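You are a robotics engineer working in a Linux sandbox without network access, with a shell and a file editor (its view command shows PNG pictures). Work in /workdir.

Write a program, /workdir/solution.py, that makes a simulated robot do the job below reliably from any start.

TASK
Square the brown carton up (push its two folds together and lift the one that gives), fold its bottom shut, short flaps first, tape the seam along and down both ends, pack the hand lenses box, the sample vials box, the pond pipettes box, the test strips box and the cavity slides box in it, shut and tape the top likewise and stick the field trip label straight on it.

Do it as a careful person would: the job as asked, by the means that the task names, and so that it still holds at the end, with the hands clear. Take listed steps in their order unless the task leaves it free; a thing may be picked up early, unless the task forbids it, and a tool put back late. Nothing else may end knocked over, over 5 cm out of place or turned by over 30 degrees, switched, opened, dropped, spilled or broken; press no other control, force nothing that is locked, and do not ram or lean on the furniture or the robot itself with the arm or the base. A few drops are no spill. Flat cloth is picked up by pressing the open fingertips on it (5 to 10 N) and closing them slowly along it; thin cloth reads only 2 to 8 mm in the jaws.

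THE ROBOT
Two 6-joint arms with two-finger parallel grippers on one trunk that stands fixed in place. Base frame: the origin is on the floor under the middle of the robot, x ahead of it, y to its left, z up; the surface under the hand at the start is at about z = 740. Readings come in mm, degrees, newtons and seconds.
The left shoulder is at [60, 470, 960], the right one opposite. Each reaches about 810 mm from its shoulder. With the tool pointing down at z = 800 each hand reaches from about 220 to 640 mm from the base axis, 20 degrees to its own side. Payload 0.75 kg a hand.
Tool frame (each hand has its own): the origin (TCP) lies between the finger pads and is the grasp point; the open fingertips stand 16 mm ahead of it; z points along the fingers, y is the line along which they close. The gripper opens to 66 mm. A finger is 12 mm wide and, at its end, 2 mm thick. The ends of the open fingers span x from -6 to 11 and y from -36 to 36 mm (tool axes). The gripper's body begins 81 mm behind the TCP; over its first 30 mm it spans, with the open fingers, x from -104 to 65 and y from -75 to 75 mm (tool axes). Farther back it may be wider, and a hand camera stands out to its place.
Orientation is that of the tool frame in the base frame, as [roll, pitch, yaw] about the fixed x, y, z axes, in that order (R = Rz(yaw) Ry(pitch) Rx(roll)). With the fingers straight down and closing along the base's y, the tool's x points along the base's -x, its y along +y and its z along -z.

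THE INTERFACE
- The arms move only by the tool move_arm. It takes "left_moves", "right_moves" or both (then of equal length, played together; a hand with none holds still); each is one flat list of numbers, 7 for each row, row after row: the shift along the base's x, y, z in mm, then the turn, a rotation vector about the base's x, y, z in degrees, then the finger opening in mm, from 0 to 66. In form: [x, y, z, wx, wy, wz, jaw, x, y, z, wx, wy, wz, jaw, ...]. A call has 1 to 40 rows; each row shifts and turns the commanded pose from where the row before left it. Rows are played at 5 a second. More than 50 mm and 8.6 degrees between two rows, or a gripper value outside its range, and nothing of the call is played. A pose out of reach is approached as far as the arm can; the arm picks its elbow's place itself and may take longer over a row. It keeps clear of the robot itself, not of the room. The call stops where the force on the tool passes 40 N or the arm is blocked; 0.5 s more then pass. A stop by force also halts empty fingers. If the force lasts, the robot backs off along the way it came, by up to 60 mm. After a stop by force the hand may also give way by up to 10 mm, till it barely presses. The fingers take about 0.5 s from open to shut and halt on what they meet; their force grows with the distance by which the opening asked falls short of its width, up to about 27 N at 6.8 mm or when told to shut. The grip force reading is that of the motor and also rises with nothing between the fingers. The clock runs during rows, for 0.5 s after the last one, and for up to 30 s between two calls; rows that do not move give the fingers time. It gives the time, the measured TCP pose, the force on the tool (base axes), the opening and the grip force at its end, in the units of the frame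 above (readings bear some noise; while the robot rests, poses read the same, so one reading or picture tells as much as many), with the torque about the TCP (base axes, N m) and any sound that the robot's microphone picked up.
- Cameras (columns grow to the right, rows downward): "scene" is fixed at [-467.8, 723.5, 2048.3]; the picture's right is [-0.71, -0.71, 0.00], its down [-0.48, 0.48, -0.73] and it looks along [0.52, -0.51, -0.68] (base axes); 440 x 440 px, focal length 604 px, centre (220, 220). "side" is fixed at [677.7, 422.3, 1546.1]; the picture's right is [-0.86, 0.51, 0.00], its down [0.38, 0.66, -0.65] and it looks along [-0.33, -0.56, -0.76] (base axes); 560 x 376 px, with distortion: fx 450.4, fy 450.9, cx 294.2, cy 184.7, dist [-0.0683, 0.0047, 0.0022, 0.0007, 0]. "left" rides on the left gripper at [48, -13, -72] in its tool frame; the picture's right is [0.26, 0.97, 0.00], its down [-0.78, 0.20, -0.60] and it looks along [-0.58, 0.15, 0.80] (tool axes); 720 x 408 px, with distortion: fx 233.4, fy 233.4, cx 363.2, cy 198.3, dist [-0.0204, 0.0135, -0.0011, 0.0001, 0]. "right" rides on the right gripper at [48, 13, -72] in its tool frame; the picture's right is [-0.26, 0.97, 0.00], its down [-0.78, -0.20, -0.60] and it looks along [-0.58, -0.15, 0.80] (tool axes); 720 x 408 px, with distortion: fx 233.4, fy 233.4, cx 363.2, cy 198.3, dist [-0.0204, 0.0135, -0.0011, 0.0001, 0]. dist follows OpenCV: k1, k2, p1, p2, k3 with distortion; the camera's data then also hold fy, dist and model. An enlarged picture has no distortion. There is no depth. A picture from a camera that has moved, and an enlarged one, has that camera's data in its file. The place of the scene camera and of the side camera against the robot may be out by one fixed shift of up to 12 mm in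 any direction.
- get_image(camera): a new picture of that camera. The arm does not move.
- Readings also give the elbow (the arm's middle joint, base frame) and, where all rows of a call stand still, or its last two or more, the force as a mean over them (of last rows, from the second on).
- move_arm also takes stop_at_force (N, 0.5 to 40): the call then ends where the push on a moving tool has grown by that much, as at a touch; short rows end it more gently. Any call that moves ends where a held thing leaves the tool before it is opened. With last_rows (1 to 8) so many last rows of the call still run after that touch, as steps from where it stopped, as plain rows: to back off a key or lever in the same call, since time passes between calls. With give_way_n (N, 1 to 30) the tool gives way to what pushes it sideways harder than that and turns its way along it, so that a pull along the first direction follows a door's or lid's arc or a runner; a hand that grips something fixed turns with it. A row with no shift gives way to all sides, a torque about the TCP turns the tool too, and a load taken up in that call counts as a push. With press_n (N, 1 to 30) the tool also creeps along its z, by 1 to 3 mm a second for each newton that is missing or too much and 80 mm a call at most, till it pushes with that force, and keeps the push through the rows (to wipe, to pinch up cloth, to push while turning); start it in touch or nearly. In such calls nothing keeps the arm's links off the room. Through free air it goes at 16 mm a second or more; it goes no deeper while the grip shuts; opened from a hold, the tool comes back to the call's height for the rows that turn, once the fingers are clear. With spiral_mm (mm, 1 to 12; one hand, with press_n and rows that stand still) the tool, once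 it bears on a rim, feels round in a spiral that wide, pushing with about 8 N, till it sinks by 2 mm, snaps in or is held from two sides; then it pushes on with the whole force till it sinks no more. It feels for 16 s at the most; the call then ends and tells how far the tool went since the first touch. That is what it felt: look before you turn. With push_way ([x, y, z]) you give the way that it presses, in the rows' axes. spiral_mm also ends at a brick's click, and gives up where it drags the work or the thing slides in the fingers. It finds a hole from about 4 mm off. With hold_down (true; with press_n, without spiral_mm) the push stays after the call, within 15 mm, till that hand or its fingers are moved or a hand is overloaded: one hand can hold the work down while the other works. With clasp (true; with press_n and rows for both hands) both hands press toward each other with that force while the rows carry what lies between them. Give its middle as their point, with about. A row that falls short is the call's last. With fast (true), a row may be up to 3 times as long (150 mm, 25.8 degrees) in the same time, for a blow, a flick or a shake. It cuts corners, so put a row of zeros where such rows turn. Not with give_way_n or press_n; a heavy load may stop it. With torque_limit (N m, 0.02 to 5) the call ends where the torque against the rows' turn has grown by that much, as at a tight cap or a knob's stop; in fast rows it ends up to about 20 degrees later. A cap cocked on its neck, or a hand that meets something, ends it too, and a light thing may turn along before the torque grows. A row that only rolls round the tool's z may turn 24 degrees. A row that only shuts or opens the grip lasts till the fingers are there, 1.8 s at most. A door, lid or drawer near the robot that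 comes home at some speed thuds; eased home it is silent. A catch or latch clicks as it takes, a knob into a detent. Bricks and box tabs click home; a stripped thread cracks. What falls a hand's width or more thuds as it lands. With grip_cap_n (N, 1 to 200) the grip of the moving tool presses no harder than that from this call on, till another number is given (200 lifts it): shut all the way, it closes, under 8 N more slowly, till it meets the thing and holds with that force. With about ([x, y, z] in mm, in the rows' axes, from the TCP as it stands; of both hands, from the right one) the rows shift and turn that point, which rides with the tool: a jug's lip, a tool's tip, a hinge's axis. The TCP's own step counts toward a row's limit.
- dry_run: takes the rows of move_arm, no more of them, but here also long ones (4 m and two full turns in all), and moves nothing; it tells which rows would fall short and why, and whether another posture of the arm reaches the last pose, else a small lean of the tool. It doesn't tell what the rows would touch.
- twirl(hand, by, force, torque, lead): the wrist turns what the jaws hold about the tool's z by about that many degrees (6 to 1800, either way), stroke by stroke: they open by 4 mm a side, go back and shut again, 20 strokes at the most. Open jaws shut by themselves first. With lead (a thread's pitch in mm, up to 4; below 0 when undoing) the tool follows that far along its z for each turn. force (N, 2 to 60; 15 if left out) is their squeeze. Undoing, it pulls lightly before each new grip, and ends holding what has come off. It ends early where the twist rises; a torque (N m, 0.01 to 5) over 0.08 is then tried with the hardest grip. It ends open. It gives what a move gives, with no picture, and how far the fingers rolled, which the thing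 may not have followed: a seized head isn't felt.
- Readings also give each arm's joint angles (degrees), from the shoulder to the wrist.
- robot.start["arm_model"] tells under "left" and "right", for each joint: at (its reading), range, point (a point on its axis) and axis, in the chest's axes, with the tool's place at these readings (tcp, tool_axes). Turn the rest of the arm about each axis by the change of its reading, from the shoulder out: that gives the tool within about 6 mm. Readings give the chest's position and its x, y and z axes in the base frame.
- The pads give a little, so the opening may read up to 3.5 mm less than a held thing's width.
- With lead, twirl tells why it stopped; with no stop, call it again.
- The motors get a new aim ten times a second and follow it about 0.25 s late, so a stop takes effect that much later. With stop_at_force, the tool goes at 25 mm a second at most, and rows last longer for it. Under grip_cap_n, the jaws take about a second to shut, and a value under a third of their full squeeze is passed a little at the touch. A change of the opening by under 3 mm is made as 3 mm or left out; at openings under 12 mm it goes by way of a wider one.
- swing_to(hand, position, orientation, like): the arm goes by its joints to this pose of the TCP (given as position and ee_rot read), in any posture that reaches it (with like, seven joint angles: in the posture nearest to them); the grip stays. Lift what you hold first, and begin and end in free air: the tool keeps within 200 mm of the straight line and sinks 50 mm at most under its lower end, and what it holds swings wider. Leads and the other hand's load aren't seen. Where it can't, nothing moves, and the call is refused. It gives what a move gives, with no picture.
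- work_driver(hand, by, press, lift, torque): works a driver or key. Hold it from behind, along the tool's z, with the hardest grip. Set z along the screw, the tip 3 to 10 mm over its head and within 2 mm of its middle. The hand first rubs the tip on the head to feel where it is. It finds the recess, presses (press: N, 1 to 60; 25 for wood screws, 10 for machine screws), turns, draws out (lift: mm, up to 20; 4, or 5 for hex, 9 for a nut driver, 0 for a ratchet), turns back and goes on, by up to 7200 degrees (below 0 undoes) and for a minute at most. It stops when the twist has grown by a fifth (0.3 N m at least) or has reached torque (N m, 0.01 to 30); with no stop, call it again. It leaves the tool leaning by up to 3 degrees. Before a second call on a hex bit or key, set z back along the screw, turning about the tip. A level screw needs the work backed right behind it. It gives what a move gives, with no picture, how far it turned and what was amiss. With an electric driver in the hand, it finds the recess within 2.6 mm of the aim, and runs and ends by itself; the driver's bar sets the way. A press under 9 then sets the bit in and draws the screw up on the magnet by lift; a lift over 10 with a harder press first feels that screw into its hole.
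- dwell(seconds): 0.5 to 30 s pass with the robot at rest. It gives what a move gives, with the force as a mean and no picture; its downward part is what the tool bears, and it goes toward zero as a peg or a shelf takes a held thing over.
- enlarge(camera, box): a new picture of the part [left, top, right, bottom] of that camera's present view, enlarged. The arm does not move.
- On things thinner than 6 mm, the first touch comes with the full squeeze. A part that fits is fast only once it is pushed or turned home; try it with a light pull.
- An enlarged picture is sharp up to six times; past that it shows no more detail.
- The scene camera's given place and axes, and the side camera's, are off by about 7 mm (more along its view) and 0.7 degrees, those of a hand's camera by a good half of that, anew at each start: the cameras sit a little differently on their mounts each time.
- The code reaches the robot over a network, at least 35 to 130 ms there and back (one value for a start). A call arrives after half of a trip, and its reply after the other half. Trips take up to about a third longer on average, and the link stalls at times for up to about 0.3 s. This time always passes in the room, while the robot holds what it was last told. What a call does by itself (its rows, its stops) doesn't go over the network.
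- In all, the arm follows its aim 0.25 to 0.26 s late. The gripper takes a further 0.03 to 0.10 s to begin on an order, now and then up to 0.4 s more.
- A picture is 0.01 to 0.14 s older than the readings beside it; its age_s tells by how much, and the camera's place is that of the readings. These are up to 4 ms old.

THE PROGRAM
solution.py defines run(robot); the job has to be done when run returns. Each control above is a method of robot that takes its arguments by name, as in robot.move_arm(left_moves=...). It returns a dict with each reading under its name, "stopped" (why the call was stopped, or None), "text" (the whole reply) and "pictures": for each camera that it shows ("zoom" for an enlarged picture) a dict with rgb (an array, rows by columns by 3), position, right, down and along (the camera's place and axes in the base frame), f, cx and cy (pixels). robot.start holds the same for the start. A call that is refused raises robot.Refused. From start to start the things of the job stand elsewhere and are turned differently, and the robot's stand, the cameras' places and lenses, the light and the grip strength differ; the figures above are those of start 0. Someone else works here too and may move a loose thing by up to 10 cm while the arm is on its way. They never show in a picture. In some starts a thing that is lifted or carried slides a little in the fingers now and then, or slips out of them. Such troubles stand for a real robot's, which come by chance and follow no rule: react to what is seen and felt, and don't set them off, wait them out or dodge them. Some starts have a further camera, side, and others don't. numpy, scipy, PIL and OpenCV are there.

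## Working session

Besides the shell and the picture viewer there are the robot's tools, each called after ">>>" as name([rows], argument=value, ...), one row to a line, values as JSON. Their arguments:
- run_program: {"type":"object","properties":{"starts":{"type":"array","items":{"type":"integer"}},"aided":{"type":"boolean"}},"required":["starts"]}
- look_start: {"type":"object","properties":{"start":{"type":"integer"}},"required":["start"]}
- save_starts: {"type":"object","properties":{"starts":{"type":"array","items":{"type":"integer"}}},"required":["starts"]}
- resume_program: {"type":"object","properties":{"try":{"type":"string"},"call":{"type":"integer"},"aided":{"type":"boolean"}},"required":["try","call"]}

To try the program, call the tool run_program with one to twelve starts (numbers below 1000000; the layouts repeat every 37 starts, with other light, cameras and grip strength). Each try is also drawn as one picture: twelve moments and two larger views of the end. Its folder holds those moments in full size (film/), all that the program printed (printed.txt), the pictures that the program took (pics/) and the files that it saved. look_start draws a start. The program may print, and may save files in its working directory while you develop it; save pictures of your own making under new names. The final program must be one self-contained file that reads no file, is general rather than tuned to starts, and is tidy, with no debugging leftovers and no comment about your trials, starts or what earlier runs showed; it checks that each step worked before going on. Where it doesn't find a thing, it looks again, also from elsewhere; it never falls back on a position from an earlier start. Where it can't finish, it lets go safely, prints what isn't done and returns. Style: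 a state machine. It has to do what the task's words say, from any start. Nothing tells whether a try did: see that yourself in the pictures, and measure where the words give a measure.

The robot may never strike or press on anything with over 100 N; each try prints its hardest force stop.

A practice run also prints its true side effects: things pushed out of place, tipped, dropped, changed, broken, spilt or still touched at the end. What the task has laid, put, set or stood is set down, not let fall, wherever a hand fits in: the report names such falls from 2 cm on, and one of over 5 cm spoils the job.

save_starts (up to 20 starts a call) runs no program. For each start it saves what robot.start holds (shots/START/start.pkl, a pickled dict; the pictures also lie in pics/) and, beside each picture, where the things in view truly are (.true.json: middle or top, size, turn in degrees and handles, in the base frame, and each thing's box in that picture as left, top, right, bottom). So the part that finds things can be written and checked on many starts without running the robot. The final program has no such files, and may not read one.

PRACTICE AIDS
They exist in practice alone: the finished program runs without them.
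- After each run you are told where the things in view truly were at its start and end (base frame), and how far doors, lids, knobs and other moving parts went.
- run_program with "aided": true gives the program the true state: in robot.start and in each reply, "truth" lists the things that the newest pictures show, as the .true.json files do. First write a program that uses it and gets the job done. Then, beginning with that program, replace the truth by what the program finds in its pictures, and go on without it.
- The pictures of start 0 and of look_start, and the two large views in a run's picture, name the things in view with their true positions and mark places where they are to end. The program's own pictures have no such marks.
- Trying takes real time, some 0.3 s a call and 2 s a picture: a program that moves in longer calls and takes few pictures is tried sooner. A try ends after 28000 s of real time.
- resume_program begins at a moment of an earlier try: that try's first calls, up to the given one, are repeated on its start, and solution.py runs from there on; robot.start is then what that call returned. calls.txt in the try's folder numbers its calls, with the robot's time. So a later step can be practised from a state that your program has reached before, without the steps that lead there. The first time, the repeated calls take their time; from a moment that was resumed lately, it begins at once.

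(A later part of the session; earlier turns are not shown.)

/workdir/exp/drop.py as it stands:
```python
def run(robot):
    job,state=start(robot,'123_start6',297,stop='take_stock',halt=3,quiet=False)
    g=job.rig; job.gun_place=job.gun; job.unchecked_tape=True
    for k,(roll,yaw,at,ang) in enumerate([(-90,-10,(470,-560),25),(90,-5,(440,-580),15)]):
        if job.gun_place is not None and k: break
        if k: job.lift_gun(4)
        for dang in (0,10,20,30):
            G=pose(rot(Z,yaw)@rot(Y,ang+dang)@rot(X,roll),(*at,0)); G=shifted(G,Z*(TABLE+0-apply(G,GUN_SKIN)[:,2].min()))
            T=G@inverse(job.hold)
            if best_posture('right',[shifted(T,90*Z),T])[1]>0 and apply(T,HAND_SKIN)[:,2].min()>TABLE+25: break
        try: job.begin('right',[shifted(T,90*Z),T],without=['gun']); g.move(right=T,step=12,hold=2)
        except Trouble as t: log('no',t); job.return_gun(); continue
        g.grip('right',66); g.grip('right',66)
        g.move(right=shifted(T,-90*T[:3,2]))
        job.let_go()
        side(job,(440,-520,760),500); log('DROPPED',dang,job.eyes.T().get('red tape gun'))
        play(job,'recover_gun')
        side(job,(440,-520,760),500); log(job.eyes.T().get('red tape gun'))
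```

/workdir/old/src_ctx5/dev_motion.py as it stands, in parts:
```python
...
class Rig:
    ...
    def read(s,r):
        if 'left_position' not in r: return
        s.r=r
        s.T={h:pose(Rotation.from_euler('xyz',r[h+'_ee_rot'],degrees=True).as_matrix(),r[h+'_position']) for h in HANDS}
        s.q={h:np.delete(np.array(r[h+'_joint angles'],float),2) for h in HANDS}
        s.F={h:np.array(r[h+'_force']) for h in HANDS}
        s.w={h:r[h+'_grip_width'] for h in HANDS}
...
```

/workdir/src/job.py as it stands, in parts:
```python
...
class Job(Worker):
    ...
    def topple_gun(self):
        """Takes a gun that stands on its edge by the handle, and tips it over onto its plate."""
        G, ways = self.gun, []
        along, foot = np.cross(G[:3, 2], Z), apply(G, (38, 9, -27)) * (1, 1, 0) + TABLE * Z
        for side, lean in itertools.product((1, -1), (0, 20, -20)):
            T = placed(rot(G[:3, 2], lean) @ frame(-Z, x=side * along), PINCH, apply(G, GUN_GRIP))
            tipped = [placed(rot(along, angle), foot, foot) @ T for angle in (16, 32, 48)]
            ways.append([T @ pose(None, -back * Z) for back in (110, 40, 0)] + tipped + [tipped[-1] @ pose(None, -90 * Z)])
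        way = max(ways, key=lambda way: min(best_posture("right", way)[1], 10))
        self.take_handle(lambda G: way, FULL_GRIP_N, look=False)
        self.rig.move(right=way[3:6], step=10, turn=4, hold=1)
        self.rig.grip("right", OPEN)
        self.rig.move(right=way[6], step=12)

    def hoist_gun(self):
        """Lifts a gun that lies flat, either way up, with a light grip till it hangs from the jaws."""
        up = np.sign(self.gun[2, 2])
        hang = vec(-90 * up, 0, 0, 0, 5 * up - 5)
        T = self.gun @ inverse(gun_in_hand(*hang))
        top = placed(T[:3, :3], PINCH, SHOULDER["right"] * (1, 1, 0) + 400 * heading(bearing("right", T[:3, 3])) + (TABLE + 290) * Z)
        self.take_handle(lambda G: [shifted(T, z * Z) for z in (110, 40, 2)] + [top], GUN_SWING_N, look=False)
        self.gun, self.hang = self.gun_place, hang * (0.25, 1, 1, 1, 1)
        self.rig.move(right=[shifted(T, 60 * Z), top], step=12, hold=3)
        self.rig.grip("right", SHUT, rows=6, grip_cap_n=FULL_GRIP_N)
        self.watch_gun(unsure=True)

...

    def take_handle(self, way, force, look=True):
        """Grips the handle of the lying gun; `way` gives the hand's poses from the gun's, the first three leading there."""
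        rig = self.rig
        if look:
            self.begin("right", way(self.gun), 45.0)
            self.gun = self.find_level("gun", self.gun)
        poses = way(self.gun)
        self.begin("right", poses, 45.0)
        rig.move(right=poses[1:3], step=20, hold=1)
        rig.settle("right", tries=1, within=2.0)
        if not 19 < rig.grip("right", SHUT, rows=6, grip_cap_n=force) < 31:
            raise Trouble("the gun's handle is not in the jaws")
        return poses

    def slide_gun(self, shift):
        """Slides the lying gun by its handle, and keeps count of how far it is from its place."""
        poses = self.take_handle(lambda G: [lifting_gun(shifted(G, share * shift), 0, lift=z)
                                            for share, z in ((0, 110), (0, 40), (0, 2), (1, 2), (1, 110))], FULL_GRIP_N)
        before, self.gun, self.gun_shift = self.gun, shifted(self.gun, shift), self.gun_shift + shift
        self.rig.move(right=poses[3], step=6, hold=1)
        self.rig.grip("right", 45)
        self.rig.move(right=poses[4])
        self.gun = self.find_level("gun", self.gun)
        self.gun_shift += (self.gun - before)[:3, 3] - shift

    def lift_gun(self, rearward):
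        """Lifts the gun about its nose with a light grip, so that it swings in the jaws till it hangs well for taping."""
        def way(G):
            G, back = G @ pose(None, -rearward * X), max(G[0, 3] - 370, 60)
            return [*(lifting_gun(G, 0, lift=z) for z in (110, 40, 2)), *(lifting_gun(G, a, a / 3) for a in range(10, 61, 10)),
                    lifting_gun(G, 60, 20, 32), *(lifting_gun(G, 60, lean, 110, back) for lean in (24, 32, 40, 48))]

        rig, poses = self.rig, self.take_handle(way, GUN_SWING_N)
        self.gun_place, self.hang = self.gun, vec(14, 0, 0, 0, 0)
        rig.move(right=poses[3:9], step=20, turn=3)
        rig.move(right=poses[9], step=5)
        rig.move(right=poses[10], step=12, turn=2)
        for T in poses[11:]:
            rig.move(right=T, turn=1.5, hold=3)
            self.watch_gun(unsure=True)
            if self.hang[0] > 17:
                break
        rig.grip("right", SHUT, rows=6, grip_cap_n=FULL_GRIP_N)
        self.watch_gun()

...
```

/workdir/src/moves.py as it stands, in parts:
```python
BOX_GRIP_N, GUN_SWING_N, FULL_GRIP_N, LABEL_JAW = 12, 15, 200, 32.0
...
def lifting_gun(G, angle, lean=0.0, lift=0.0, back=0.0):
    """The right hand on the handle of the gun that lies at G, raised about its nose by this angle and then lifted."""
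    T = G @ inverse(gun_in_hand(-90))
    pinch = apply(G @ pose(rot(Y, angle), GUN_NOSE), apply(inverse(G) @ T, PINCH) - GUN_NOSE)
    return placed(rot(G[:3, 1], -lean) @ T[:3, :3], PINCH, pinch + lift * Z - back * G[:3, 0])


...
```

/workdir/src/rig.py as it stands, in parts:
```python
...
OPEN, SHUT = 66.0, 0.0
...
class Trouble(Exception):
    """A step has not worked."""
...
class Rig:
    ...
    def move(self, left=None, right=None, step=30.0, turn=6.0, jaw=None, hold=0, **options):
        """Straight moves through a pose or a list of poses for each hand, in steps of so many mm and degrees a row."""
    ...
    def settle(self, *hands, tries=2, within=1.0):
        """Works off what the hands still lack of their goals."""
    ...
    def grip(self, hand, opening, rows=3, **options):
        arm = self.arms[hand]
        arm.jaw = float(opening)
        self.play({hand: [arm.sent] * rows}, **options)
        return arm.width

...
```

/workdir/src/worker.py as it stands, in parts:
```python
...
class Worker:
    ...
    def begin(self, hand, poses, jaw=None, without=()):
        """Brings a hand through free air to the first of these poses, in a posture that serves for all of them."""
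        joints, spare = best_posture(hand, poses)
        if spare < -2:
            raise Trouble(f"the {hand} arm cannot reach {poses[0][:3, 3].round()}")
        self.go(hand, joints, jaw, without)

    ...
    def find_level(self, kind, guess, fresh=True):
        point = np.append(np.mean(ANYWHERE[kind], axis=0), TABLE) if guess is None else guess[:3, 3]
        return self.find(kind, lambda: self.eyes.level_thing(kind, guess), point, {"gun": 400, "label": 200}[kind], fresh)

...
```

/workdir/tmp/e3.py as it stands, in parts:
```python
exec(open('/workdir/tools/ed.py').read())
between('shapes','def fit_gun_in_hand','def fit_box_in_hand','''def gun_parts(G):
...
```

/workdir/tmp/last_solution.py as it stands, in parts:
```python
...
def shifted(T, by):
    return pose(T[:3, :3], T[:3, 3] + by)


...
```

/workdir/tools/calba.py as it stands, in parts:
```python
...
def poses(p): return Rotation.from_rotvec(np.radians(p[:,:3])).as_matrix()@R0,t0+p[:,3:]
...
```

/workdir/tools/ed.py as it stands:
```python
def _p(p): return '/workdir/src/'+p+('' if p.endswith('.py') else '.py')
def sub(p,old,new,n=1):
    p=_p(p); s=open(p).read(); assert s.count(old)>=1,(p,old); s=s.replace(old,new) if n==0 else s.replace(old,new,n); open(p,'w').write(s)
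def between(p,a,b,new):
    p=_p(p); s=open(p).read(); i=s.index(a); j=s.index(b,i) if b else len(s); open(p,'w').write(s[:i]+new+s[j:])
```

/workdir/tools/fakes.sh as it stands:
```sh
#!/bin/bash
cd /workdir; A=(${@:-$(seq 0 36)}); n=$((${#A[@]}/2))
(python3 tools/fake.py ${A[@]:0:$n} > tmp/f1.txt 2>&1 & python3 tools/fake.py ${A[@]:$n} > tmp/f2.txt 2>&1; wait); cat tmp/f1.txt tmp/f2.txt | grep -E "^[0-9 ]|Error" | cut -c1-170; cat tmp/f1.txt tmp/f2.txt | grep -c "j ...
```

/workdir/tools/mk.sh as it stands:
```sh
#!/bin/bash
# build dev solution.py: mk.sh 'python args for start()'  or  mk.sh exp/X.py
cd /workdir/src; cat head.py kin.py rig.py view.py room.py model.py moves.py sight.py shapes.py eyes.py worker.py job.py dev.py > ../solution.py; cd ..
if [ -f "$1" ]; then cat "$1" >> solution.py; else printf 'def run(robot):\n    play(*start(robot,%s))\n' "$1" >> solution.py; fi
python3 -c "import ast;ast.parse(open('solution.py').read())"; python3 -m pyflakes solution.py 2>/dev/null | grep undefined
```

```bash
cd /workdir && cat > tmp/e1.py <<'E'
exec(open('/workdir/tools/ed.py').read())
between('job','    def take_handle','    def slide_gun','''    def take_handle(self, poses, force, width=22.0):
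        """Grips the handle of the lying gun, in a posture that serves for these poses; the first three lead there."""
        rig = self.rig
        self.begin("right", poses, width + 23)
        rig.move(right=poses[1:3], step=20, hold=1)
        rig.settle("right", tries=1, within=2.0)
        if abs(rig.grip("right", SHUT, rows=6, grip_cap_n=force) - width) > 3:
            raise Trouble("the gun's handle is not in the jaws")

    def aim_at_gun(self, way):
        """Looks at the gun from the start of a way, which gives the hand's poses from the gun's; gives those poses."""
        self.begin("right", way(self.gun), 45.0)
        self.gun = self.find_level("gun", self.gun)
        return way(self.gun)

''')
sub('job','''        poses = self.take_handle(lambda G: [lifting_gun(shifted(G, share * shift), 0, lift=z)
                                            for share, z in ((0, 110), (0, 40), (0, 2), (1, 2), (1, 110))], FULL_GRIP_N)
''','''        poses = self.aim_at_gun(lambda G: [lifting_gun(shifted(G, share * shift), 0, lift=z)
                                           for share, z in ((0, 110), (0, 40), (0, 2), (1, 2), (1, 110))])
        self.take_handle(poses, FULL_GRIP_N)
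''')
sub('job','''        rig, poses = self.rig, self.take_handle(way, GUN_SWING_N)
''','''        rig, poses = self.rig, self.aim_at_gun(way)
        self.take_handle(poses, GUN_SWING_N)
''')
sub('job','self.take_handle(lambda G: way, FULL_GRIP_N, look=False)','self.take_handle(way, FULL_GRIP_N, 34.0)')
sub('job','self.take_handle(lambda G: [shifted(T, z * Z) for z in (110, 40, 2)] + [top], GUN_SWING_N, look=False)','self.take_handle([shifted(T, z * Z) for z in (110, 40, 2)] + [top], GUN_SWING_N)')
E
python3 tmp/e1.py; sed -i "s/,quiet=False//" exp/drop.py; tools/mk.sh exp/drop.py
```

```text
(no output)
```

>>> resume_program(try="123_start6", call=297, aided=true)

```text
start 6: the program ran to its end; ended at 612 s after 106 calls; force stops 0; side effects: none; picture: runs/133_start6/film.png
truly, at the start (base frame, mm): brown carton middle [358.0, -195.0, 743.0], turned -96.0 degrees; hand lenses box middle [368.0, 31.0, 756.0], turned 90.0 degrees; brown carton inside top [319.0, -191.0, 815.0], turned -96.0 degrees; sample vials box middle [491.0, 51.0, 757.0], turned 72.0 degrees; pond pipettes box middle [417.0, 201.0, 754.0], turned 137.0 degrees; test strips box middle [288.0, 131.0, 753.0], turned 90.0 degrees; cavity slides box middle [293.0, 253.0, 751.0], turned -77.0 degrees; field trip label middle [598.0, -88.0, 815.0], turned -112.0 degrees; brown carton left wall middle [362.0, -160.0, 750.0], turned to 2.0 degrees (shut 90.0, open 0.0); brown carton left top flap middle [439.0, -169.0, 750.0], turned to 0.0 degrees (shut 90.0, open 0.0); brown carton left bottom flap middle [285.0, -152.0, 750.0], turned to 0.0 degrees (shut 90.0, open 0.0); brown carton front top flap middle [439.0, -204.0, 743.0], turned to 0.0 degrees (shut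 90.0, open 0.0); brown carton front bottom flap middle [277.0, -186.0, 743.0], turned to 0.0 degrees (shut 90.0, open 0.0); brown carton back wall middle [342.0, -334.0, 752.0], turned to 178.0 degrees (shut 90.0, open 0.0); brown carton back top flap middle [423.0, -344.0, 752.0], turned to 0.0 degrees (shut 90.0, open 0.0); brown carton back bottom flap middle [262.0, -325.0, 752.0], turned to 0.0 degrees (shut 90.0, open 0.0)
truly, at the end (base frame, mm): brown carton middle [250.0, -156.0, 858.0], turned -88.0 degrees; hand lenses box middle [351.0, 353.0, 756.0], turned 159.0 degrees; brown carton inside top [322.0, -154.0, 898.0], turned -88.0 degrees; sample vials box middle [513.0, 355.0, 757.0], turned 166.0 degrees; pond pipettes box middle [417.0, 201.0, 754.0], turned 137.0 degrees; test strips box middle [513.0, 233.0, 753.0], turned 153.0 degrees; cavity slides box middle [293.0, 253.0, 751.0], turned -77.0 degrees; field trip label middle [598.0, -88.0, 815.0], turned -112.0 degrees; red tape gun middle [407.0, -612.0, 769.0], turned -4.0 degrees; brown carton right wall middle [325.0, -264.0, 858.0], turned to 87.3 degrees (shut 90.0, open 0.0); brown carton right top flap middle [325.0, -264.0, 781.0], turned to -0.0 degrees (shut 90.0, open 0.0); carton leaflet middle [712.0, -498.0, 873.0], turned -85.0 degrees
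truly, parts that move: brown carton left wall turns from 90 (shut) to 0 (open) degrees: 2 at the start, 2 to 87.3 on the way, 87.3 at the end; brown carton left top flap turns from 90 (shut) to 0 (open) degrees: 0 at the start, 0 to 0 on the way, 0 at the end; brown carton left bottom flap turns from 90 (shut) to 0 (open) degrees: 0 at the start, 0 to 89.9 on the way, 89.9 at the end; brown carton front top flap turns from 90 (shut) to 0 (open) degrees: 0 at the start, 0 to 0.8 on the way, 0.8 at the end; brown carton front bottom flap turns from 90 (shut) to 0 (open) degrees: 0 at the start, 0 to 90.2 on the way, 90.2 at the end; brown carton back wall turns from 90 (shut) to 0 (open) degrees: 178 at the start, 92.7 to 178 on the way, 92.7 at the end; brown carton back top flap turns from 90 (shut) to 0 (open) degrees: 0 at the start, 0 to 0.3 on the way, 0.3 at the end; brown carton back bottom flap turns from 90 (shut) to 0 (open) degrees: 0 at the start, 0 to 89.6 on the way, 89.6 at the end
```

```bash
cd /workdir && grep -v "^   \(hand\|samp\|pond\|test\|cavi\)" runs/133_start6/log.txt | cut -c1-180; cat runs/133_start6/printed.txt
```

```text
DROPPED 0 {'name': 'red tape gun', 'centre': array([ 353.4, -525.2,  789. ]), 'size': [307.0, 125.0, 58.0], 'yaw': np.float64(41.48865139408209), 'tilt': 90, 'foot_top_z': [676.0, 
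== recover_gun 310 t0
   red tape gun #313 Rscsi 71 0.24 d1.3 NONE | true [ 353.4 -525.2  789. ] 41.49 90
   fallen [ 355.6 -526.6  790. ] 40.97 [-0.7  0.8  0. ] 843 0.48
   red tape gun #339 Rscsi 298 0.93 d1.2 [ 400.3 -570.7  769.    10.2] | err [1.3 1.9 0.  0.7] 
   fallen [ 400.  -572.8  769. ] 10.19 [0. 0. 1.] 753 0.56
   hang #363 Rscsi 411 0.66 d0.6 [-6.1  0.3  1.5  5.5  2.5] | true [-6.6  0.1] roller err [-0.2  0.6  3.5]
   red tape gun #371 Rscsi 316 0.94 d0.9 [ 395.8 -617.   769.    -6.3] | err [ 0.2 -0.4  0.   0.3] 
== take_stock 371 t0
{'name': 'red tape gun', 'centre': array([ 395.6, -616.6,  769. ]), 'size': [307.0, 125.0, 58.0], 'yaw': np.float64(-6.511348605917913), 'tilt': 0, 'foot_top_z': [740.0, 798.0], 'h
   red tape gun #376 Rscsi 301 0.92 d0.9 [ 395.7 -617.1  769.    -6.2] | err [ 0.1 -0.5  0.   0.3] 
   hang #387 Rscsi 396 0.74 d0.6 [22.7  0.   0.7  7.8  5. ] | true [21.4  0.3] roller err [-0.2 -1.   1.3]
   hang #391 Rscsi 404 0.76 d0.5 [22.8 -0.1  0.7  7.9  5.4] | true [21.7 -0.1] roller err [-0.6 -0.5  1.5]
394 t587 r p[ 339.1 -556.7  869.6] e[-2.2  2.2 20.6] F[-2. -1.  4.] w21.8  right hand out of reach, approached as far as the arm can=row 6 (row 6: the arm would meet the robot's bo
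395 t588 r p[ 339.2 -556.7  869.7] e[-2.   2.2 20.7] F[-0.  1.  4.] w21.8  right hand out of reach, approached as far as the arm can=row 1 (row 1: the arm would meet the robot's bo
no a move fell short: row 1 (row 1: the arm would meet the robot's body; short by 11.0 mm and 0.0 degrees)
```

```bash
cd /workdir
tools/fakes.sh 1 4 7 24 2>&1 | tail -8; tools/mk.sh "halt=8,peek=1"
```

```text
7 pulled hand lenses [491.9  90.5]
4
```

```bash
cd /workdir && cat tools/fakes.sh; python3 tools/fake.py 1 | tail -3
```

```text
#!/bin/bash
cd /workdir; A=(${@:-$(seq 0 36)}); n=$((${#A[@]}/2))
(python3 tools/fake.py ${A[@]:0:$n} > tmp/f1.txt 2>&1 & python3 tools/fake.py ${A[@]:$n} > tmp/f2.txt 2>&1; wait); cat tmp/f1.txt tmp/f2.txt | grep -E "^[0-9 ]|Error" | cut -c1-170; cat tmp/f1.txt tmp/f2.txt | grep -c "job is done"
   label on carton [  0.  -34.    2.5] 0.0
1 check_label {'left': array([ 22., 137.]), 'right': array([ 99, 999])} t976
The job is done.
```

>>> run_program(starts=[12,14,15,17,18,19], aided=true)

```text
start 12: the program ran to its end; ended at 519 s after 590 calls; force stops 0; side effects: none; picture: runs/134_start12/film.png
truly, at the start (base frame, mm): brown carton middle [397.0, -173.0, 743.0], turned -74.0 degrees; hand lenses box middle [373.0, 65.0, 756.0], turned 18.0 degrees; brown carton inside top [359.0, -184.0, 815.0], turned -74.0 degrees; sample vials box middle [575.0, 70.0, 757.0], turned 123.0 degrees; pond pipettes box middle [431.0, 216.0, 754.0], turned 109.0 degrees; test strips box middle [524.0, 245.0, 753.0], turned 51.0 degrees; cavity slides box middle [332.0, 171.0, 751.0], turned -12.0 degrees; field trip label middle [650.0, -77.0, 815.0], turned -91.0 degrees; brown carton left wall middle [388.0, -139.0,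 750.0], turned to 2.0 degrees (shut 90.0, open 0.0); brown carton left bottom flap middle [313.0, -161.0, 750.0], turned to 0.0 degrees (shut 90.0, open 0.0); brown carton front bottom flap middle [319.0, -195.0, 743.0], turned to 0.0 degrees (shut 90.0, open 0.0); brown carton left top flap middle [462.0, -118.0, 750.0], turned to 0.0 degrees (shut 90.0, open 0.0); brown carton front top flap middle [475.0, -150.0, 743.0], turned to 0.0 degrees (shut 90.0, open 0.0); brown carton back wall middle [436.0, -307.0, 752.0], turned to 178.0 degrees (shut 90.0, open 0.0); brown carton back bottom flap middle [358.0, -330.0, 752.0], turned to 0.0 degrees (shut 90.0, open 0.0); brown carton back top flap middle [514.0, -285.0, 752.0], turned to 0.0 degrees (shut 90.0, open 0.0)
truly, at the end (base frame, mm): brown carton middle [383.0, -124.0, 743.0], turned -80.0 degrees; hand lenses box middle [457.0, 351.0, 756.0], turned 164.0 degrees; brown carton inside top [344.0, -130.0, 815.0], turned -80.0 degrees; sample vials box middle [337.0, 432.0, 757.0], turned 53.0 degrees; pond pipettes box middle [431.0, 216.0, 754.0], turned 109.0 degrees; test strips box middle [524.0, 245.0, 753.0], turned 51.0 degrees; cavity slides box middle [333.0, 314.0, 751.0], turned 151.0 degrees; field trip label middle [650.0, -77.0, 815.0], turned -91.0 degrees; red tape gun middle [464.0, -552.0, 769.0], turned 9.0 degrees; brown carton right bottom flap middle [336.0, -309.0, 746.0], turned to -0.0 degrees (shut 90.0, open 0.0); brown carton back bottom flap middle [326.0, -275.0, 752.0], turned to 0.0 degrees (shut 90.0, open 0.0); brown carton right wall middle [412.0, -297.0, 746.0], turned to 2.0 degrees (shut 90.0, open 0.0); brown carton back wall middle [406.0, -262.0, 752.0], turned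 to 178.0 degrees (shut 90.0, open 0.0); brown carton right top flap middle [489.0, -284.0, 746.0], turned to -0.0 degrees (shut 90.0, open 0.0); brown carton back top flap middle [487.0, -248.0, 752.0], turned to 0.0 degrees (shut 90.0, open 0.0)
truly, parts that move: brown carton left wall turns from 90 (shut) to 0 (open) degrees: 2 at the start, 2 to 2 on the way, 2 at the end; brown carton left bottom flap turns from 90 (shut) to 0 (open) degrees: 0 at the start, 0 to 0 on the way, 0 at the end; brown carton front bottom flap turns from 90 (shut) to 0 (open) degrees: 0 at the start, 0 to 0 on the way, 0 at the end; brown carton left top flap turns from 90 (shut) to 0 (open) degrees: 0 at the start, 0 to 0 on the way, 0 at the end; brown carton front top flap turns from 90 (shut) to 0 (open) degrees: 0 at the start, 0 to 0 on the way, 0 at the end; brown carton back wall turns from 90 (shut) to 0 (open) degrees: 178 at the start, 178 to 178 on the way, 178 at the end; brown carton back bottom flap turns from 90 (shut) to 0 (open) degrees: 0 at the start, 0 to 0 on the way, 0 at the end; brown carton back top flap turns from 90 (shut) to 0 (open) degrees: 0 at the start, 0 to 0 on the way, 0 at the end
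drag_carton: the flat carton does not follow the hands
drag_carton: the flat carton does not follow the hands
drag_carton: the flat carton does not follow the hands
drag_carton: the flat carton does not follow the hands
drag_carton: the flat carton does not follow the hands
drag_carton: the flat carton does not follow the hands
Not done: square the carton up, fold the bottom shut, tape the bottom, pack the hand lenses box, pack the sample vials box, pack the pond pipettes box, pack the test strips box, pack the cavity slides box, fold the top shut, tape the top, stick the label on straight, put the tape gun back

start 14: the program ran to its end; ended at 1096 s after 783 calls; force stops 0; side effects: none; picture: runs/134_start14/film.png
truly, at the start (base frame, mm): brown carton middle [336.0, -183.0, 743.0], turned -87.0 degrees; hand lenses box middle [561.0, 188.0, 756.0], turned 69.0 degrees; brown carton inside top [297.0, -185.0, 815.0], turned -87.0 degrees; sample vials box middle [441.0, 94.0, 757.0], turned -130.0 degrees; pond pipettes box middle [420.0, 205.0, 754.0], turned -37.0 degrees; test strips box middle [276.0, 224.0, 753.0], turned 71.0 degrees; cavity slides box middle [327.0, 83.0, 751.0], turned -161.0 degrees; field trip label middle [647.0, -103.0, 815.0], turned -77.0 degrees; brown carton left wall middle [334.0, -148.0, 750.0], turned to 2.0 degrees (shut 90.0, open 0.0); brown carton left top flap middle [411.0, -143.0, 750.0], turned to 0.0 degrees (shut 90.0, open 0.0); brown carton front top flap middle [417.0, -178.0, 743.0], turned to 0.0 degrees (shut 90.0, open 0.0); brown carton left bottom flap middle [257.0, -153.0, 750.0], turned to 0.0 degrees (shut 90.0, open 0.0); brown carton front bottom flap middle [255.0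, -188.0, 743.0], turned to 0.0 degrees (shut 90.0, open 0.0); brown carton back wall middle [345.0, -323.0, 752.0], turned to 178.0 degrees (shut 90.0, open 0.0); brown carton back top flap middle [426.0, -318.0, 752.0], turned to 0.0 degrees (shut 90.0, open 0.0); brown carton back bottom flap middle [264.0, -328.0, 752.0], turned to 0.0 degrees (shut 90.0, open 0.0)
truly, at the end (base frame, mm): brown carton middle [446.0, -142.0, 789.0], turned -91.0 degrees; hand lenses box middle [378.0, -107.0, 764.0], turned 178.0 degrees; brown carton inside top [374.0, -141.0, 749.0], turned -91.0 degrees; sample vials box middle [376.0, -178.0, 765.0], turned -180.0 degrees; test strips box middle [363.0, -94.0, 794.0], turned 178.0 degrees; cavity slides box middle [355.0, -200.0, 794.0], turned 178.0 degrees; field trip label middle [406.0, -142.0, 837.0], turned -1.0 degrees; red tape gun middle [484.0, -549.0, 769.0], turned 0.0 degrees; brown carton right top flap middle [371.0, -215.0, 831.0], turned to 89.9 degrees (shut 90.0, open 0.0); brown carton right wall middle [372.0, -251.0, 789.0], turned to 87.2 degrees (shut 90.0, open 0.0); brown carton back top flap middle [338.0, -147.0, 834.0], turned to 90.2 degrees (shut 90.0, open 0.0); brown carton front top flap middle [410.0, -142.0, 835.0], turned to 90.0 degrees (shut 90.0, open 0.0)
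truly, parts that move: brown carton left wall turns from 90 (shut) to 0 (open) degrees: 2 at the start, 2 to 135 on the way, 87.2 at the end; brown carton left top flap turns from 90 (shut) to 0 (open) degrees: 0 at the start, -59.7 to 109.2 on the way, 89.8 at the end; brown carton front top flap turns from 90 (shut) to 0 (open) degrees: 0 at the start, -96.2 to 90 on the way, 90 at the end; brown carton left bottom flap turns from 90 (shut) to 0 (open) degrees: 0 at the start, -0.9 to 106.9 on the way, 89.7 at the end; brown carton front bottom flap turns from 90 (shut) to 0 (open) degrees: 0 at the start, -2.9 to 90.4 on the way, 90 at the end; brown carton back wall turns from 90 (shut) to 0 (open) degrees: 178 at the start, 45 to 178 on the way, 92.8 at the end; brown carton back top flap turns from 90 (shut) to 0 (open) degrees: 0 at the start, -75.6 to 90.4 on the way, 90.2 at the end; brown carton back bottom flap turns from 90 (shut) to 0 (open) degrees: 0 at the start, -9.1 to 90.2 on the way, 90 at the end
The job is done.

start 15: the program ran to its end; ended at 565 s after 574 calls; force stops 0; side effects: none; picture: runs/134_start15/film.png
truly, at the start (base frame, mm): hand lenses box middle [380.0, 184.0, 756.0], turned -88.0 degrees; brown carton inside top [379.0, -130.0, 815.0], turned -124.0 degrees; sample vials box middle [465.0, 81.0, 757.0], turned 61.0 degrees; pond pipettes box middle [517.0, 231.0, 754.0], turned 78.0 degrees; test strips box middle [593.0, 173.0, 753.0], turned 96.0 degrees; cavity slides box middle [317.0, 314.0, 751.0], turned -149.0 degrees; field trip label middle [609.0, -108.0, 815.0], turned -86.0 degrees; brown carton left bottom flap middle [367.0, -80.0, 750.0], turned to 0.0 degrees (shut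 90.0, open 0.0); brown carton front bottom flap middle [344.0, -107.0, 743.0], turned to 0.0 degrees (shut 90.0, open 0.0); brown carton left wall middle [431.0, -124.0, 750.0], turned to 2.0 degrees (shut 90.0, open 0.0); brown carton back bottom flap middle [265.0, -222.0, 752.0], turned to 0.0 degrees (shut 90.0, open 0.0); brown carton back wall middle [332.0, -268.0, 752.0], turned to 178.0 degrees (shut 90.0, open 0.0); brown carton left top flap middle [495.0, -167.0, 750.0], turned to 0.0 degrees (shut 90.0, open 0.0); brown carton front top flap middle [479.0, -198.0, 743.0], turned to 0.0 degrees (shut 90.0, open 0.0); brown carton right wall middle [312.0, -297.0, 746.0], turned to 2.0 degrees (shut 90.0, open 0.0); brown carton back top flap middle [399.0, -314.0, 752.0], turned to 0.0 degrees (shut 90.0, open 0.0)
truly, at the end (base frame, mm): brown carton middle [376.0, -127.0, 743.0], turned -118.0 degrees; hand lenses box middle [399.0, 196.0, 756.0], turned 142.0 degrees; brown carton inside top [341.0, -108.0, 815.0], turned -118.0 degrees; sample vials box middle [437.0, 356.0, 757.0], turned 163.0 degrees; pond pipettes box middle [517.0, 231.0, 754.0], turned 78.0 degrees; test strips box middle [280.0, 393.0, 753.0], turned 41.0 degrees; cavity slides box middle [317.0, 314.0, 751.0], turned -149.0 degrees; field trip label middle [609.0, -108.0, 815.0], turned -86.0 degrees; red tape gun middle [492.0, -541.0, 769.0], turned 12.0 degrees; brown carton right top flap middle [361.0, -318.0, 746.0], turned to -0.0 degrees (shut 90.0, open 0.0); brown carton back top flap middle [381.0, -289.0, 752.0], turned to 0.0 degrees (shut 90.0, open 0.0); brown carton right wall middle [293.0, -281.0, 746.0], turned to 2.0 degrees (shut 90.0, open 0.0);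 brown carton back wall middle [310.0, -250.0, 752.0], turned to 178.0 degrees (shut 90.0, open 0.0); brown carton back bottom flap middle [238.0, -211.0, 752.0], turned to 0.0 degrees (shut 90.0, open 0.0)
truly, parts that move: brown carton left bottom flap turns from 90 (shut) to 0 (open) degrees: 0 at the start, 0 to 0 on the way, 0 at the end; brown carton front bottom flap turns from 90 (shut) to 0 (open) degrees: 0 at the start, 0 to 0 on the way, 0 at the end; brown carton left wall turns from 90 (shut) to 0 (open) degrees: 2 at the start, 2 to 2 on the way, 2 at the end; brown carton back bottom flap turns from 90 (shut) to 0 (open) degrees: 0 at the start, 0 to 0 on the way, 0 at the end; brown carton back wall turns from 90 (shut) to 0 (open) degrees: 178 at the start, 178 to 178 on the way, 178 at the end; brown carton left top flap turns from 90 (shut) to 0 (open) degrees: 0 at the start, 0 to 0 on the way, 0 at the end; brown carton front top flap turns from 90 (shut) to 0 (open) degrees: 0 at the start, 0 to 0 on the way, 0 at the end; brown carton right wall turns from 90 (shut) to 0 (open) degrees: 2 at the start, 2 to 2 on the way, 2 at the end
drag_carton: the flat carton does not follow the hands
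drag_carton: the flat carton does not follow the hands
drag_carton: the flat carton does not follow the hands
drag_carton: the flat carton does not follow the hands
drag_carton: the flat carton does not follow the hands
drag_carton: the flat carton does not follow the hands
Not done: square the carton up, fold the bottom shut, tape the bottom, pack the hand lenses box, pack the sample vials box, pack the pond pipettes box, pack the test strips box, pack the cavity slides box, fold the top shut, tape the top, stick the label on straight, put the tape gun back

start 17: the program ran to its end; ended at 741 s after 582 calls; force stops 1, the hardest at 40 N; side effects: pond box back is still touched; pond box back top is still touched; picture: runs/134_start17/film.png
truly, at the start (base frame, mm): brown carton middle [336.0, -130.0, 743.0], turned -96.0 degrees; hand lenses box middle [310.0, 114.0, 756.0], turned -177.0 degrees; brown carton inside top [297.0, -126.0, 815.0], turned -96.0 degrees; sample vials box middle [274.0, 245.0, 757.0], turned 27.0 degrees; pond pipettes box middle [394.0, 274.0, 754.0], turned -152.0 degrees; test strips box middle [558.0, 225.0, 753.0], turned -111.0 degrees; cavity slides box middle [572.0, 91.0, 751.0], turned 36.0 degrees; field trip label middle [562.0, -37.0, 815.0], turned -99.0 degrees; brown carton left top flap middle [417.0, -103.0, 750.0], turned to 0.0 degrees (shut 90.0, open 0.0); brown carton front top flap middle [417.0, -138.0, 743.0], turned to 0.0 degrees (shut 90.0, open 0.0); brown carton left wall middle [340.0, -95.0, 750.0], turned to 2.0 degrees (shut 90.0, open 0.0); brown carton back top flap middle [403.0, -278.0, 752.0], turned to 0.0 degrees (shut 90.0, open 0.0); brown carton back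 wall middle [322.0, -269.0, 752.0], turned to 178.0 degrees (shut 90.0, open 0.0); brown carton left bottom flap middle [262.0, -88.0, 750.0], turned to 0.0 degrees (shut 90.0, open 0.0); brown carton front bottom flap middle [255.0, -122.0, 743.0], turned to 0.0 degrees (shut 90.0, open 0.0); brown carton back bottom flap middle [241.0, -261.0, 752.0], turned to 0.0 degrees (shut 90.0, open 0.0)
truly, at the end (base frame, mm): brown carton middle [313.0, 19.0, 925.0], turned -23.0 degrees; hand lenses box middle [520.0, 347.0, 756.0], turned 165.0 degrees; brown carton inside top [292.0, 57.0, 856.0], turned -23.0 degrees; sample vials box middle [274.0, 245.0, 757.0], turned 27.0 degrees; pond pipettes box middle [394.0, 274.0, 754.0], turned -152.0 degrees; test strips box middle [558.0, 225.0, 753.0], turned -111.0 degrees; cavity slides box middle [318.0, 350.0, 751.0], turned 157.0 degrees; field trip label middle [562.0, -37.0, 815.0], turned -99.0 degrees; red tape gun middle [409.0, -509.0, 769.0], turned 10.0 degrees; brown carton left bottom flap middle [235.0, 84.0, 887.0], turned to 89.6 degrees (shut 90.0, open 0.0); brown carton front bottom flap middle [310.0, 63.0, 887.0], turned to 89.5 degrees (shut 90.0, open 0.0); brown carton left wall middle [192.0, 56.0, 908.0], turned to 88.5 degrees (shut 90.0, open 0.0); brown carton back bottom flap middle [280.0, 63.0, 821.0], turned to 89.4 degrees (shut 90.0, open 0.0)
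truly, parts that move: brown carton left top flap turns from 90 (shut) to 0 (open) degrees: 0 at the start, 0 to 0.1 on the way, 0.1 at the end; brown carton front top flap turns from 90 (shut) to 0 (open) degrees: 0 at the start, 0 to 2.2 on the way, 1.4 at the end; brown carton left wall turns from 90 (shut) to 0 (open) degrees: 2 at the start, 2 to 135 on the way, 88.5 at the end; brown carton back top flap turns from 90 (shut) to 0 (open) degrees: 0 at the start, -0.4 to 3.7 on the way, 1.2 at the end; brown carton back wall turns from 90 (shut) to 0 (open) degrees: 178 at the start, 45 to 178 on the way, 91.5 at the end; brown carton left bottom flap turns from 90 (shut) to 0 (open) degrees: 0 at the start, 0 to 104.7 on the way, 89.6 at the end; brown carton front bottom flap turns from 90 (shut) to 0 (open) degrees: 0 at the start, -3.7 to 90.4 on the way, 89.5 at the end; brown carton back bottom flap turns from 90 (shut) to 0 (open) degrees: 0 at the start, -8.7 to 90.1 on the way, 89.4 at the end
drag_carton: the flat carton does not follow the hands
tape_right_wall: a move fell short: stopped in row 3 (left hand): the force on the tool passed its limit at 40 N (the readings are from after the stop); the commanded pose is now the measured one
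take_stock: the carton is not to be seen
take_stock: the carton is not to be seen
take_stock: the carton is not to be seen
take_stock: the carton is not to be seen
take_stock: the carton is not to be seen
take_stock: the carton is not to be seen
Not done: tape the bottom, pack the hand lenses box, pack the sample vials box, pack the pond pipettes box, pack the test strips box, pack the cavity slides box, fold the top shut, tape the top, stick the label on straight, put the tape gun back

start 18: the program ran to its end; ended at 1575 s after 1241 calls; force stops 0; side effects: none; picture: runs/134_start18/film.png
truly, at the start (base frame, mm): brown carton middle [394.0, -146.0, 743.0], turned -53.0 degrees; hand lenses box middle [337.0, 88.0, 756.0], turned -1.0 degrees; brown carton inside top [362.0, -170.0, 815.0], turned -53.0 degrees; sample vials box middle [476.0, 81.0, 757.0], turned 60.0 degrees; pond pipettes box middle [401.0, 225.0, 754.0], turned -112.0 degrees; test strips box middle [293.0, 188.0, 753.0], turned -129.0 degrees; cavity slides box middle [528.0, 201.0, 751.0], turned 95.0 degrees; field trip label middle [653.0, -79.0, 815.0], turned -111.0 degrees; brown carton left bottom flap middle [311.0, -165.0, 750.0], turned to 0.0 degrees (shut 90.0, open 0.0); brown carton left wall middle [372.0, -118.0, 750.0], turned to 2.0 degrees (shut 90.0, open 0.0); brown carton front bottom flap middle [329.0, -195.0, 743.0], turned to 0.0 degrees (shut 90.0, open 0.0); brown carton left top flap middle [434.0, -71.0, 750.0], turned to 0.0 degrees (shut 90.0, open 0.0); brown carton front top flap middle [458.0, -97.0, 743.0], turned to 0.0 degrees (shut 90.0, open 0.0); brown carton back bottom flap middle [413.0, -306.0, 752.0], turned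 to 0.0 degrees (shut 90.0, open 0.0); brown carton back wall middle [478.0, -257.0, 752.0], turned to 178.0 degrees (shut 90.0, open 0.0); brown carton back top flap middle [543.0, -208.0, 752.0], turned to 0.0 degrees (shut 90.0, open 0.0)
truly, at the end (base frame, mm): brown carton middle [437.0, -153.0, 789.0], turned -94.0 degrees; hand lenses box middle [370.0, -113.0, 765.0], turned 176.0 degrees; brown carton inside top [366.0, -148.0, 749.0], turned -94.0 degrees; sample vials box middle [364.0, -183.0, 765.0], turned 177.0 degrees; pond pipettes box middle [363.0, -151.0, 796.0], turned 174.0 degrees; test strips box middle [353.0, -99.0, 794.0], turned 176.0 degrees; cavity slides box middle [344.0, -205.0, 794.0], turned 175.0 degrees; field trip label middle [341.0, -156.0, 877.0], turned 84.0 degrees; brown carton front top flap middle [402.0, -150.0, 835.0], turned to 89.9 degrees (shut 90.0, open 0.0); brown carton left top flap middle [371.0, -79.0, 831.0], turned to 89.9 degrees (shut 90.0, open 0.0); brown carton right top flap middle [359.0, -221.0, 831.0], turned to 89.9 degrees (shut 90.0, open 0.0); brown carton back top flap middle [329.0, -150.0, 834.0], turned to 90.2 degrees (shut 90.0, open 0.0); brown carton left wall middle [373.0, -44.0, 789.0], turned to 88.0 degrees (shut 90.0, open 0.0); brown carton right wall middle [358.0, -257.0, 789.0], turned to 88.0 degrees (shut 90.0, open 0.0); brown carton back wall middle [294.0, -148.0, 789.0], turned to 92.0 degrees (shut 90.0, open 0.0); brown carton left bottom flap middle [371.0, -79.0, 747.0], turned to 89.7 degrees (shut 90.0, open 0.0)
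truly, parts that move: brown carton left bottom flap turns from 90 (shut) to 0 (open) degrees: 0 at the start, 0 to 107.9 on the way, 89.7 at the end; brown carton left wall turns from 90 (shut) to 0 (open) degrees: 2 at the start, 2 to 135 on the way, 88 at the end; brown carton front bottom flap turns from 90 (shut) to 0 (open) degrees: 0 at the start, -3.5 to 90.4 on the way, 90 at the end; brown carton left top flap turns from 90 (shut) to 0 (open) degrees: 0 at the start, -58.4 to 109.1 on the way, 89.9 at the end; brown carton front top flap turns from 90 (shut) to 0 (open) degrees: 0 at the start, -97 to 90 on the way, 89.9 at the end; brown carton back bottom flap turns from 90 (shut) to 0 (open) degrees: 0 at the start, -8.7 to 90 on the way, 90 at the end; brown carton back wall turns from 90 (shut) to 0 (open) degrees: 178 at the start, 45 to 178 on the way, 92 at the end; brown carton back top flap turns from 90 (shut) to 0 (open) degrees: 0 at the start, -73.8 to 90.4 on the way, 90.2 at the end
drag_carton: the flat carton does not follow the hands
drag_carton: the flat carton does not follow the hands
drag_carton: the flat carton does not follow the hands
lay_label: the label is not to be seen
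lay_label: the label is not to be seen
lay_label: the label is not to be seen
lay_label: the label is not to be seen
lay_label: the label is not to be seen
lay_label: the label is not to be seen

start 19: the program ran to its end; ended at 1306 s after 867 calls; force stops 0; side effects: none; picture: runs/134_start19/film.png
truly, at the start (base frame, mm): brown carton middle [332.0, -103.0, 743.0], turned -108.0 degrees; hand lenses box middle [250.0, 277.0, 756.0], turned 117.0 degrees; brown carton inside top [294.0, -91.0, 815.0], turned -108.0 degrees; sample vials box middle [545.0, 250.0, 757.0], turned -128.0 degrees; pond pipettes box middle [590.0, 98.0, 754.0], turned -54.0 degrees; test strips box middle [400.0, 270.0, 753.0], turned -83.0 degrees; cavity slides box middle [350.0, 138.0, 751.0], turned -76.0 degrees; field trip label middle [548.0, -58.0, 815.0], turned -90.0 degrees; brown carton left wall middle [342.0, -70.0, 750.0], turned to 2.0 degrees (shut 90.0, open 0.0); brown carton back wall middle [289.0, -237.0, 752.0], turned to 178.0 degrees (shut 90.0, open 0.0); brown carton left top flap middle [416.0, -94.0, 750.0], turned to 0.0 degrees (shut 90.0, open 0.0); brown carton left bottom flap middle [269.0, -46.0, 750.0], turned to 0.0 degrees (shut 90.0, open 0.0); brown carton front top flap middle [409.0, -128.0, 743.0], turned to 0.0 degrees (shut 90.0, open 0.0); brown carton front bottom flap middle [254.0, -79.0, 743.0], turned to 0.0 degrees (shut 90.0, open 0.0); brown carton back top flap middle [366.0, -261.0, 752.0], turned to 0.0 degrees (shut 90.0, open 0.0); brown carton back bottom flap middle [212.0, -212.0, 752.0], turned to 0.0 degrees (shut 90.0, open 0.0)
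truly, at the end (base frame, mm): brown carton middle [439.0, -145.0, 789.0], turned -91.0 degrees; brown carton inside top [367.0, -144.0, 749.0], turned -91.0 degrees; sample vials box middle [370.0, -186.0, 766.0], turned -180.0 degrees; pond pipettes box middle [363.0, -154.0, 796.0], turned -179.0 degrees; test strips box middle [355.0, -104.0, 794.0], turned 180.0 degrees; cavity slides box middle [352.0, -204.0, 794.0], turned 179.0 degrees; field trip label middle [399.0, -148.0, 837.0], turned 0.0 degrees; red tape gun middle [404.0, -499.0, 769.0], turned 10.0 degrees; brown carton right top flap middle [365.0, -218.0, 831.0], turned to 89.9 degrees (shut 90.0, open 0.0); brown carton right wall middle [366.0, -254.0, 789.0], turned to 87.2 degrees (shut 90.0, open 0.0); brown carton back top flap middle [331.0, -150.0, 834.0], turned to 90.2 degrees (shut 90.0, open 0.0); brown carton right bottom flap middle [365.0, -218.0, 747.0], turned to 89.7 degrees (shut 90.0, open 0.0); brown carton front top flap middle [403.0, -144.0, 834.0], turned to 90.3 degrees (shut 90.0, open 0.0); brown carton back wall middle [295.0, -150.0, 789.0], turned to 92.8 degrees (shut 90.0, open 0.0)
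truly, parts that move: brown carton left wall turns from 90 (shut) to 0 (open) degrees: 2 at the start, 2 to 135 on the way, 87.2 at the end; brown carton back wall turns from 90 (shut) to 0 (open) degrees: 178 at the start, 45 to 178 on the way, 92.8 at the end; brown carton left top flap turns from 90 (shut) to 0 (open) degrees: 0 at the start, -59.9 to 107.9 on the way, 89.9 at the end; brown carton left bottom flap turns from 90 (shut) to 0 (open) degrees: 0 at the start, 0 to 107 on the way, 89.7 at the end; brown carton front top flap turns from 90 (shut) to 0 (open) degrees: 0 at the start, -100.7 to 90.3 on the way, 90.3 at the end; brown carton front bottom flap turns from 90 (shut) to 0 (open) degrees: 0 at the start, -4.6 to 90.4 on the way, 90 at the end; brown carton back top flap turns from 90 (shut) to 0 (open) degrees: 0 at the start, -78.1 to 90.3 on the way, 90.2 at the end; brown carton back bottom flap turns from 90 (shut) to 0 (open) degrees: 0 at the start, -9.8 to 90.2 on the way, 90 at the end
survey: the pond pipettes box is not to be seen
The job is done.
```

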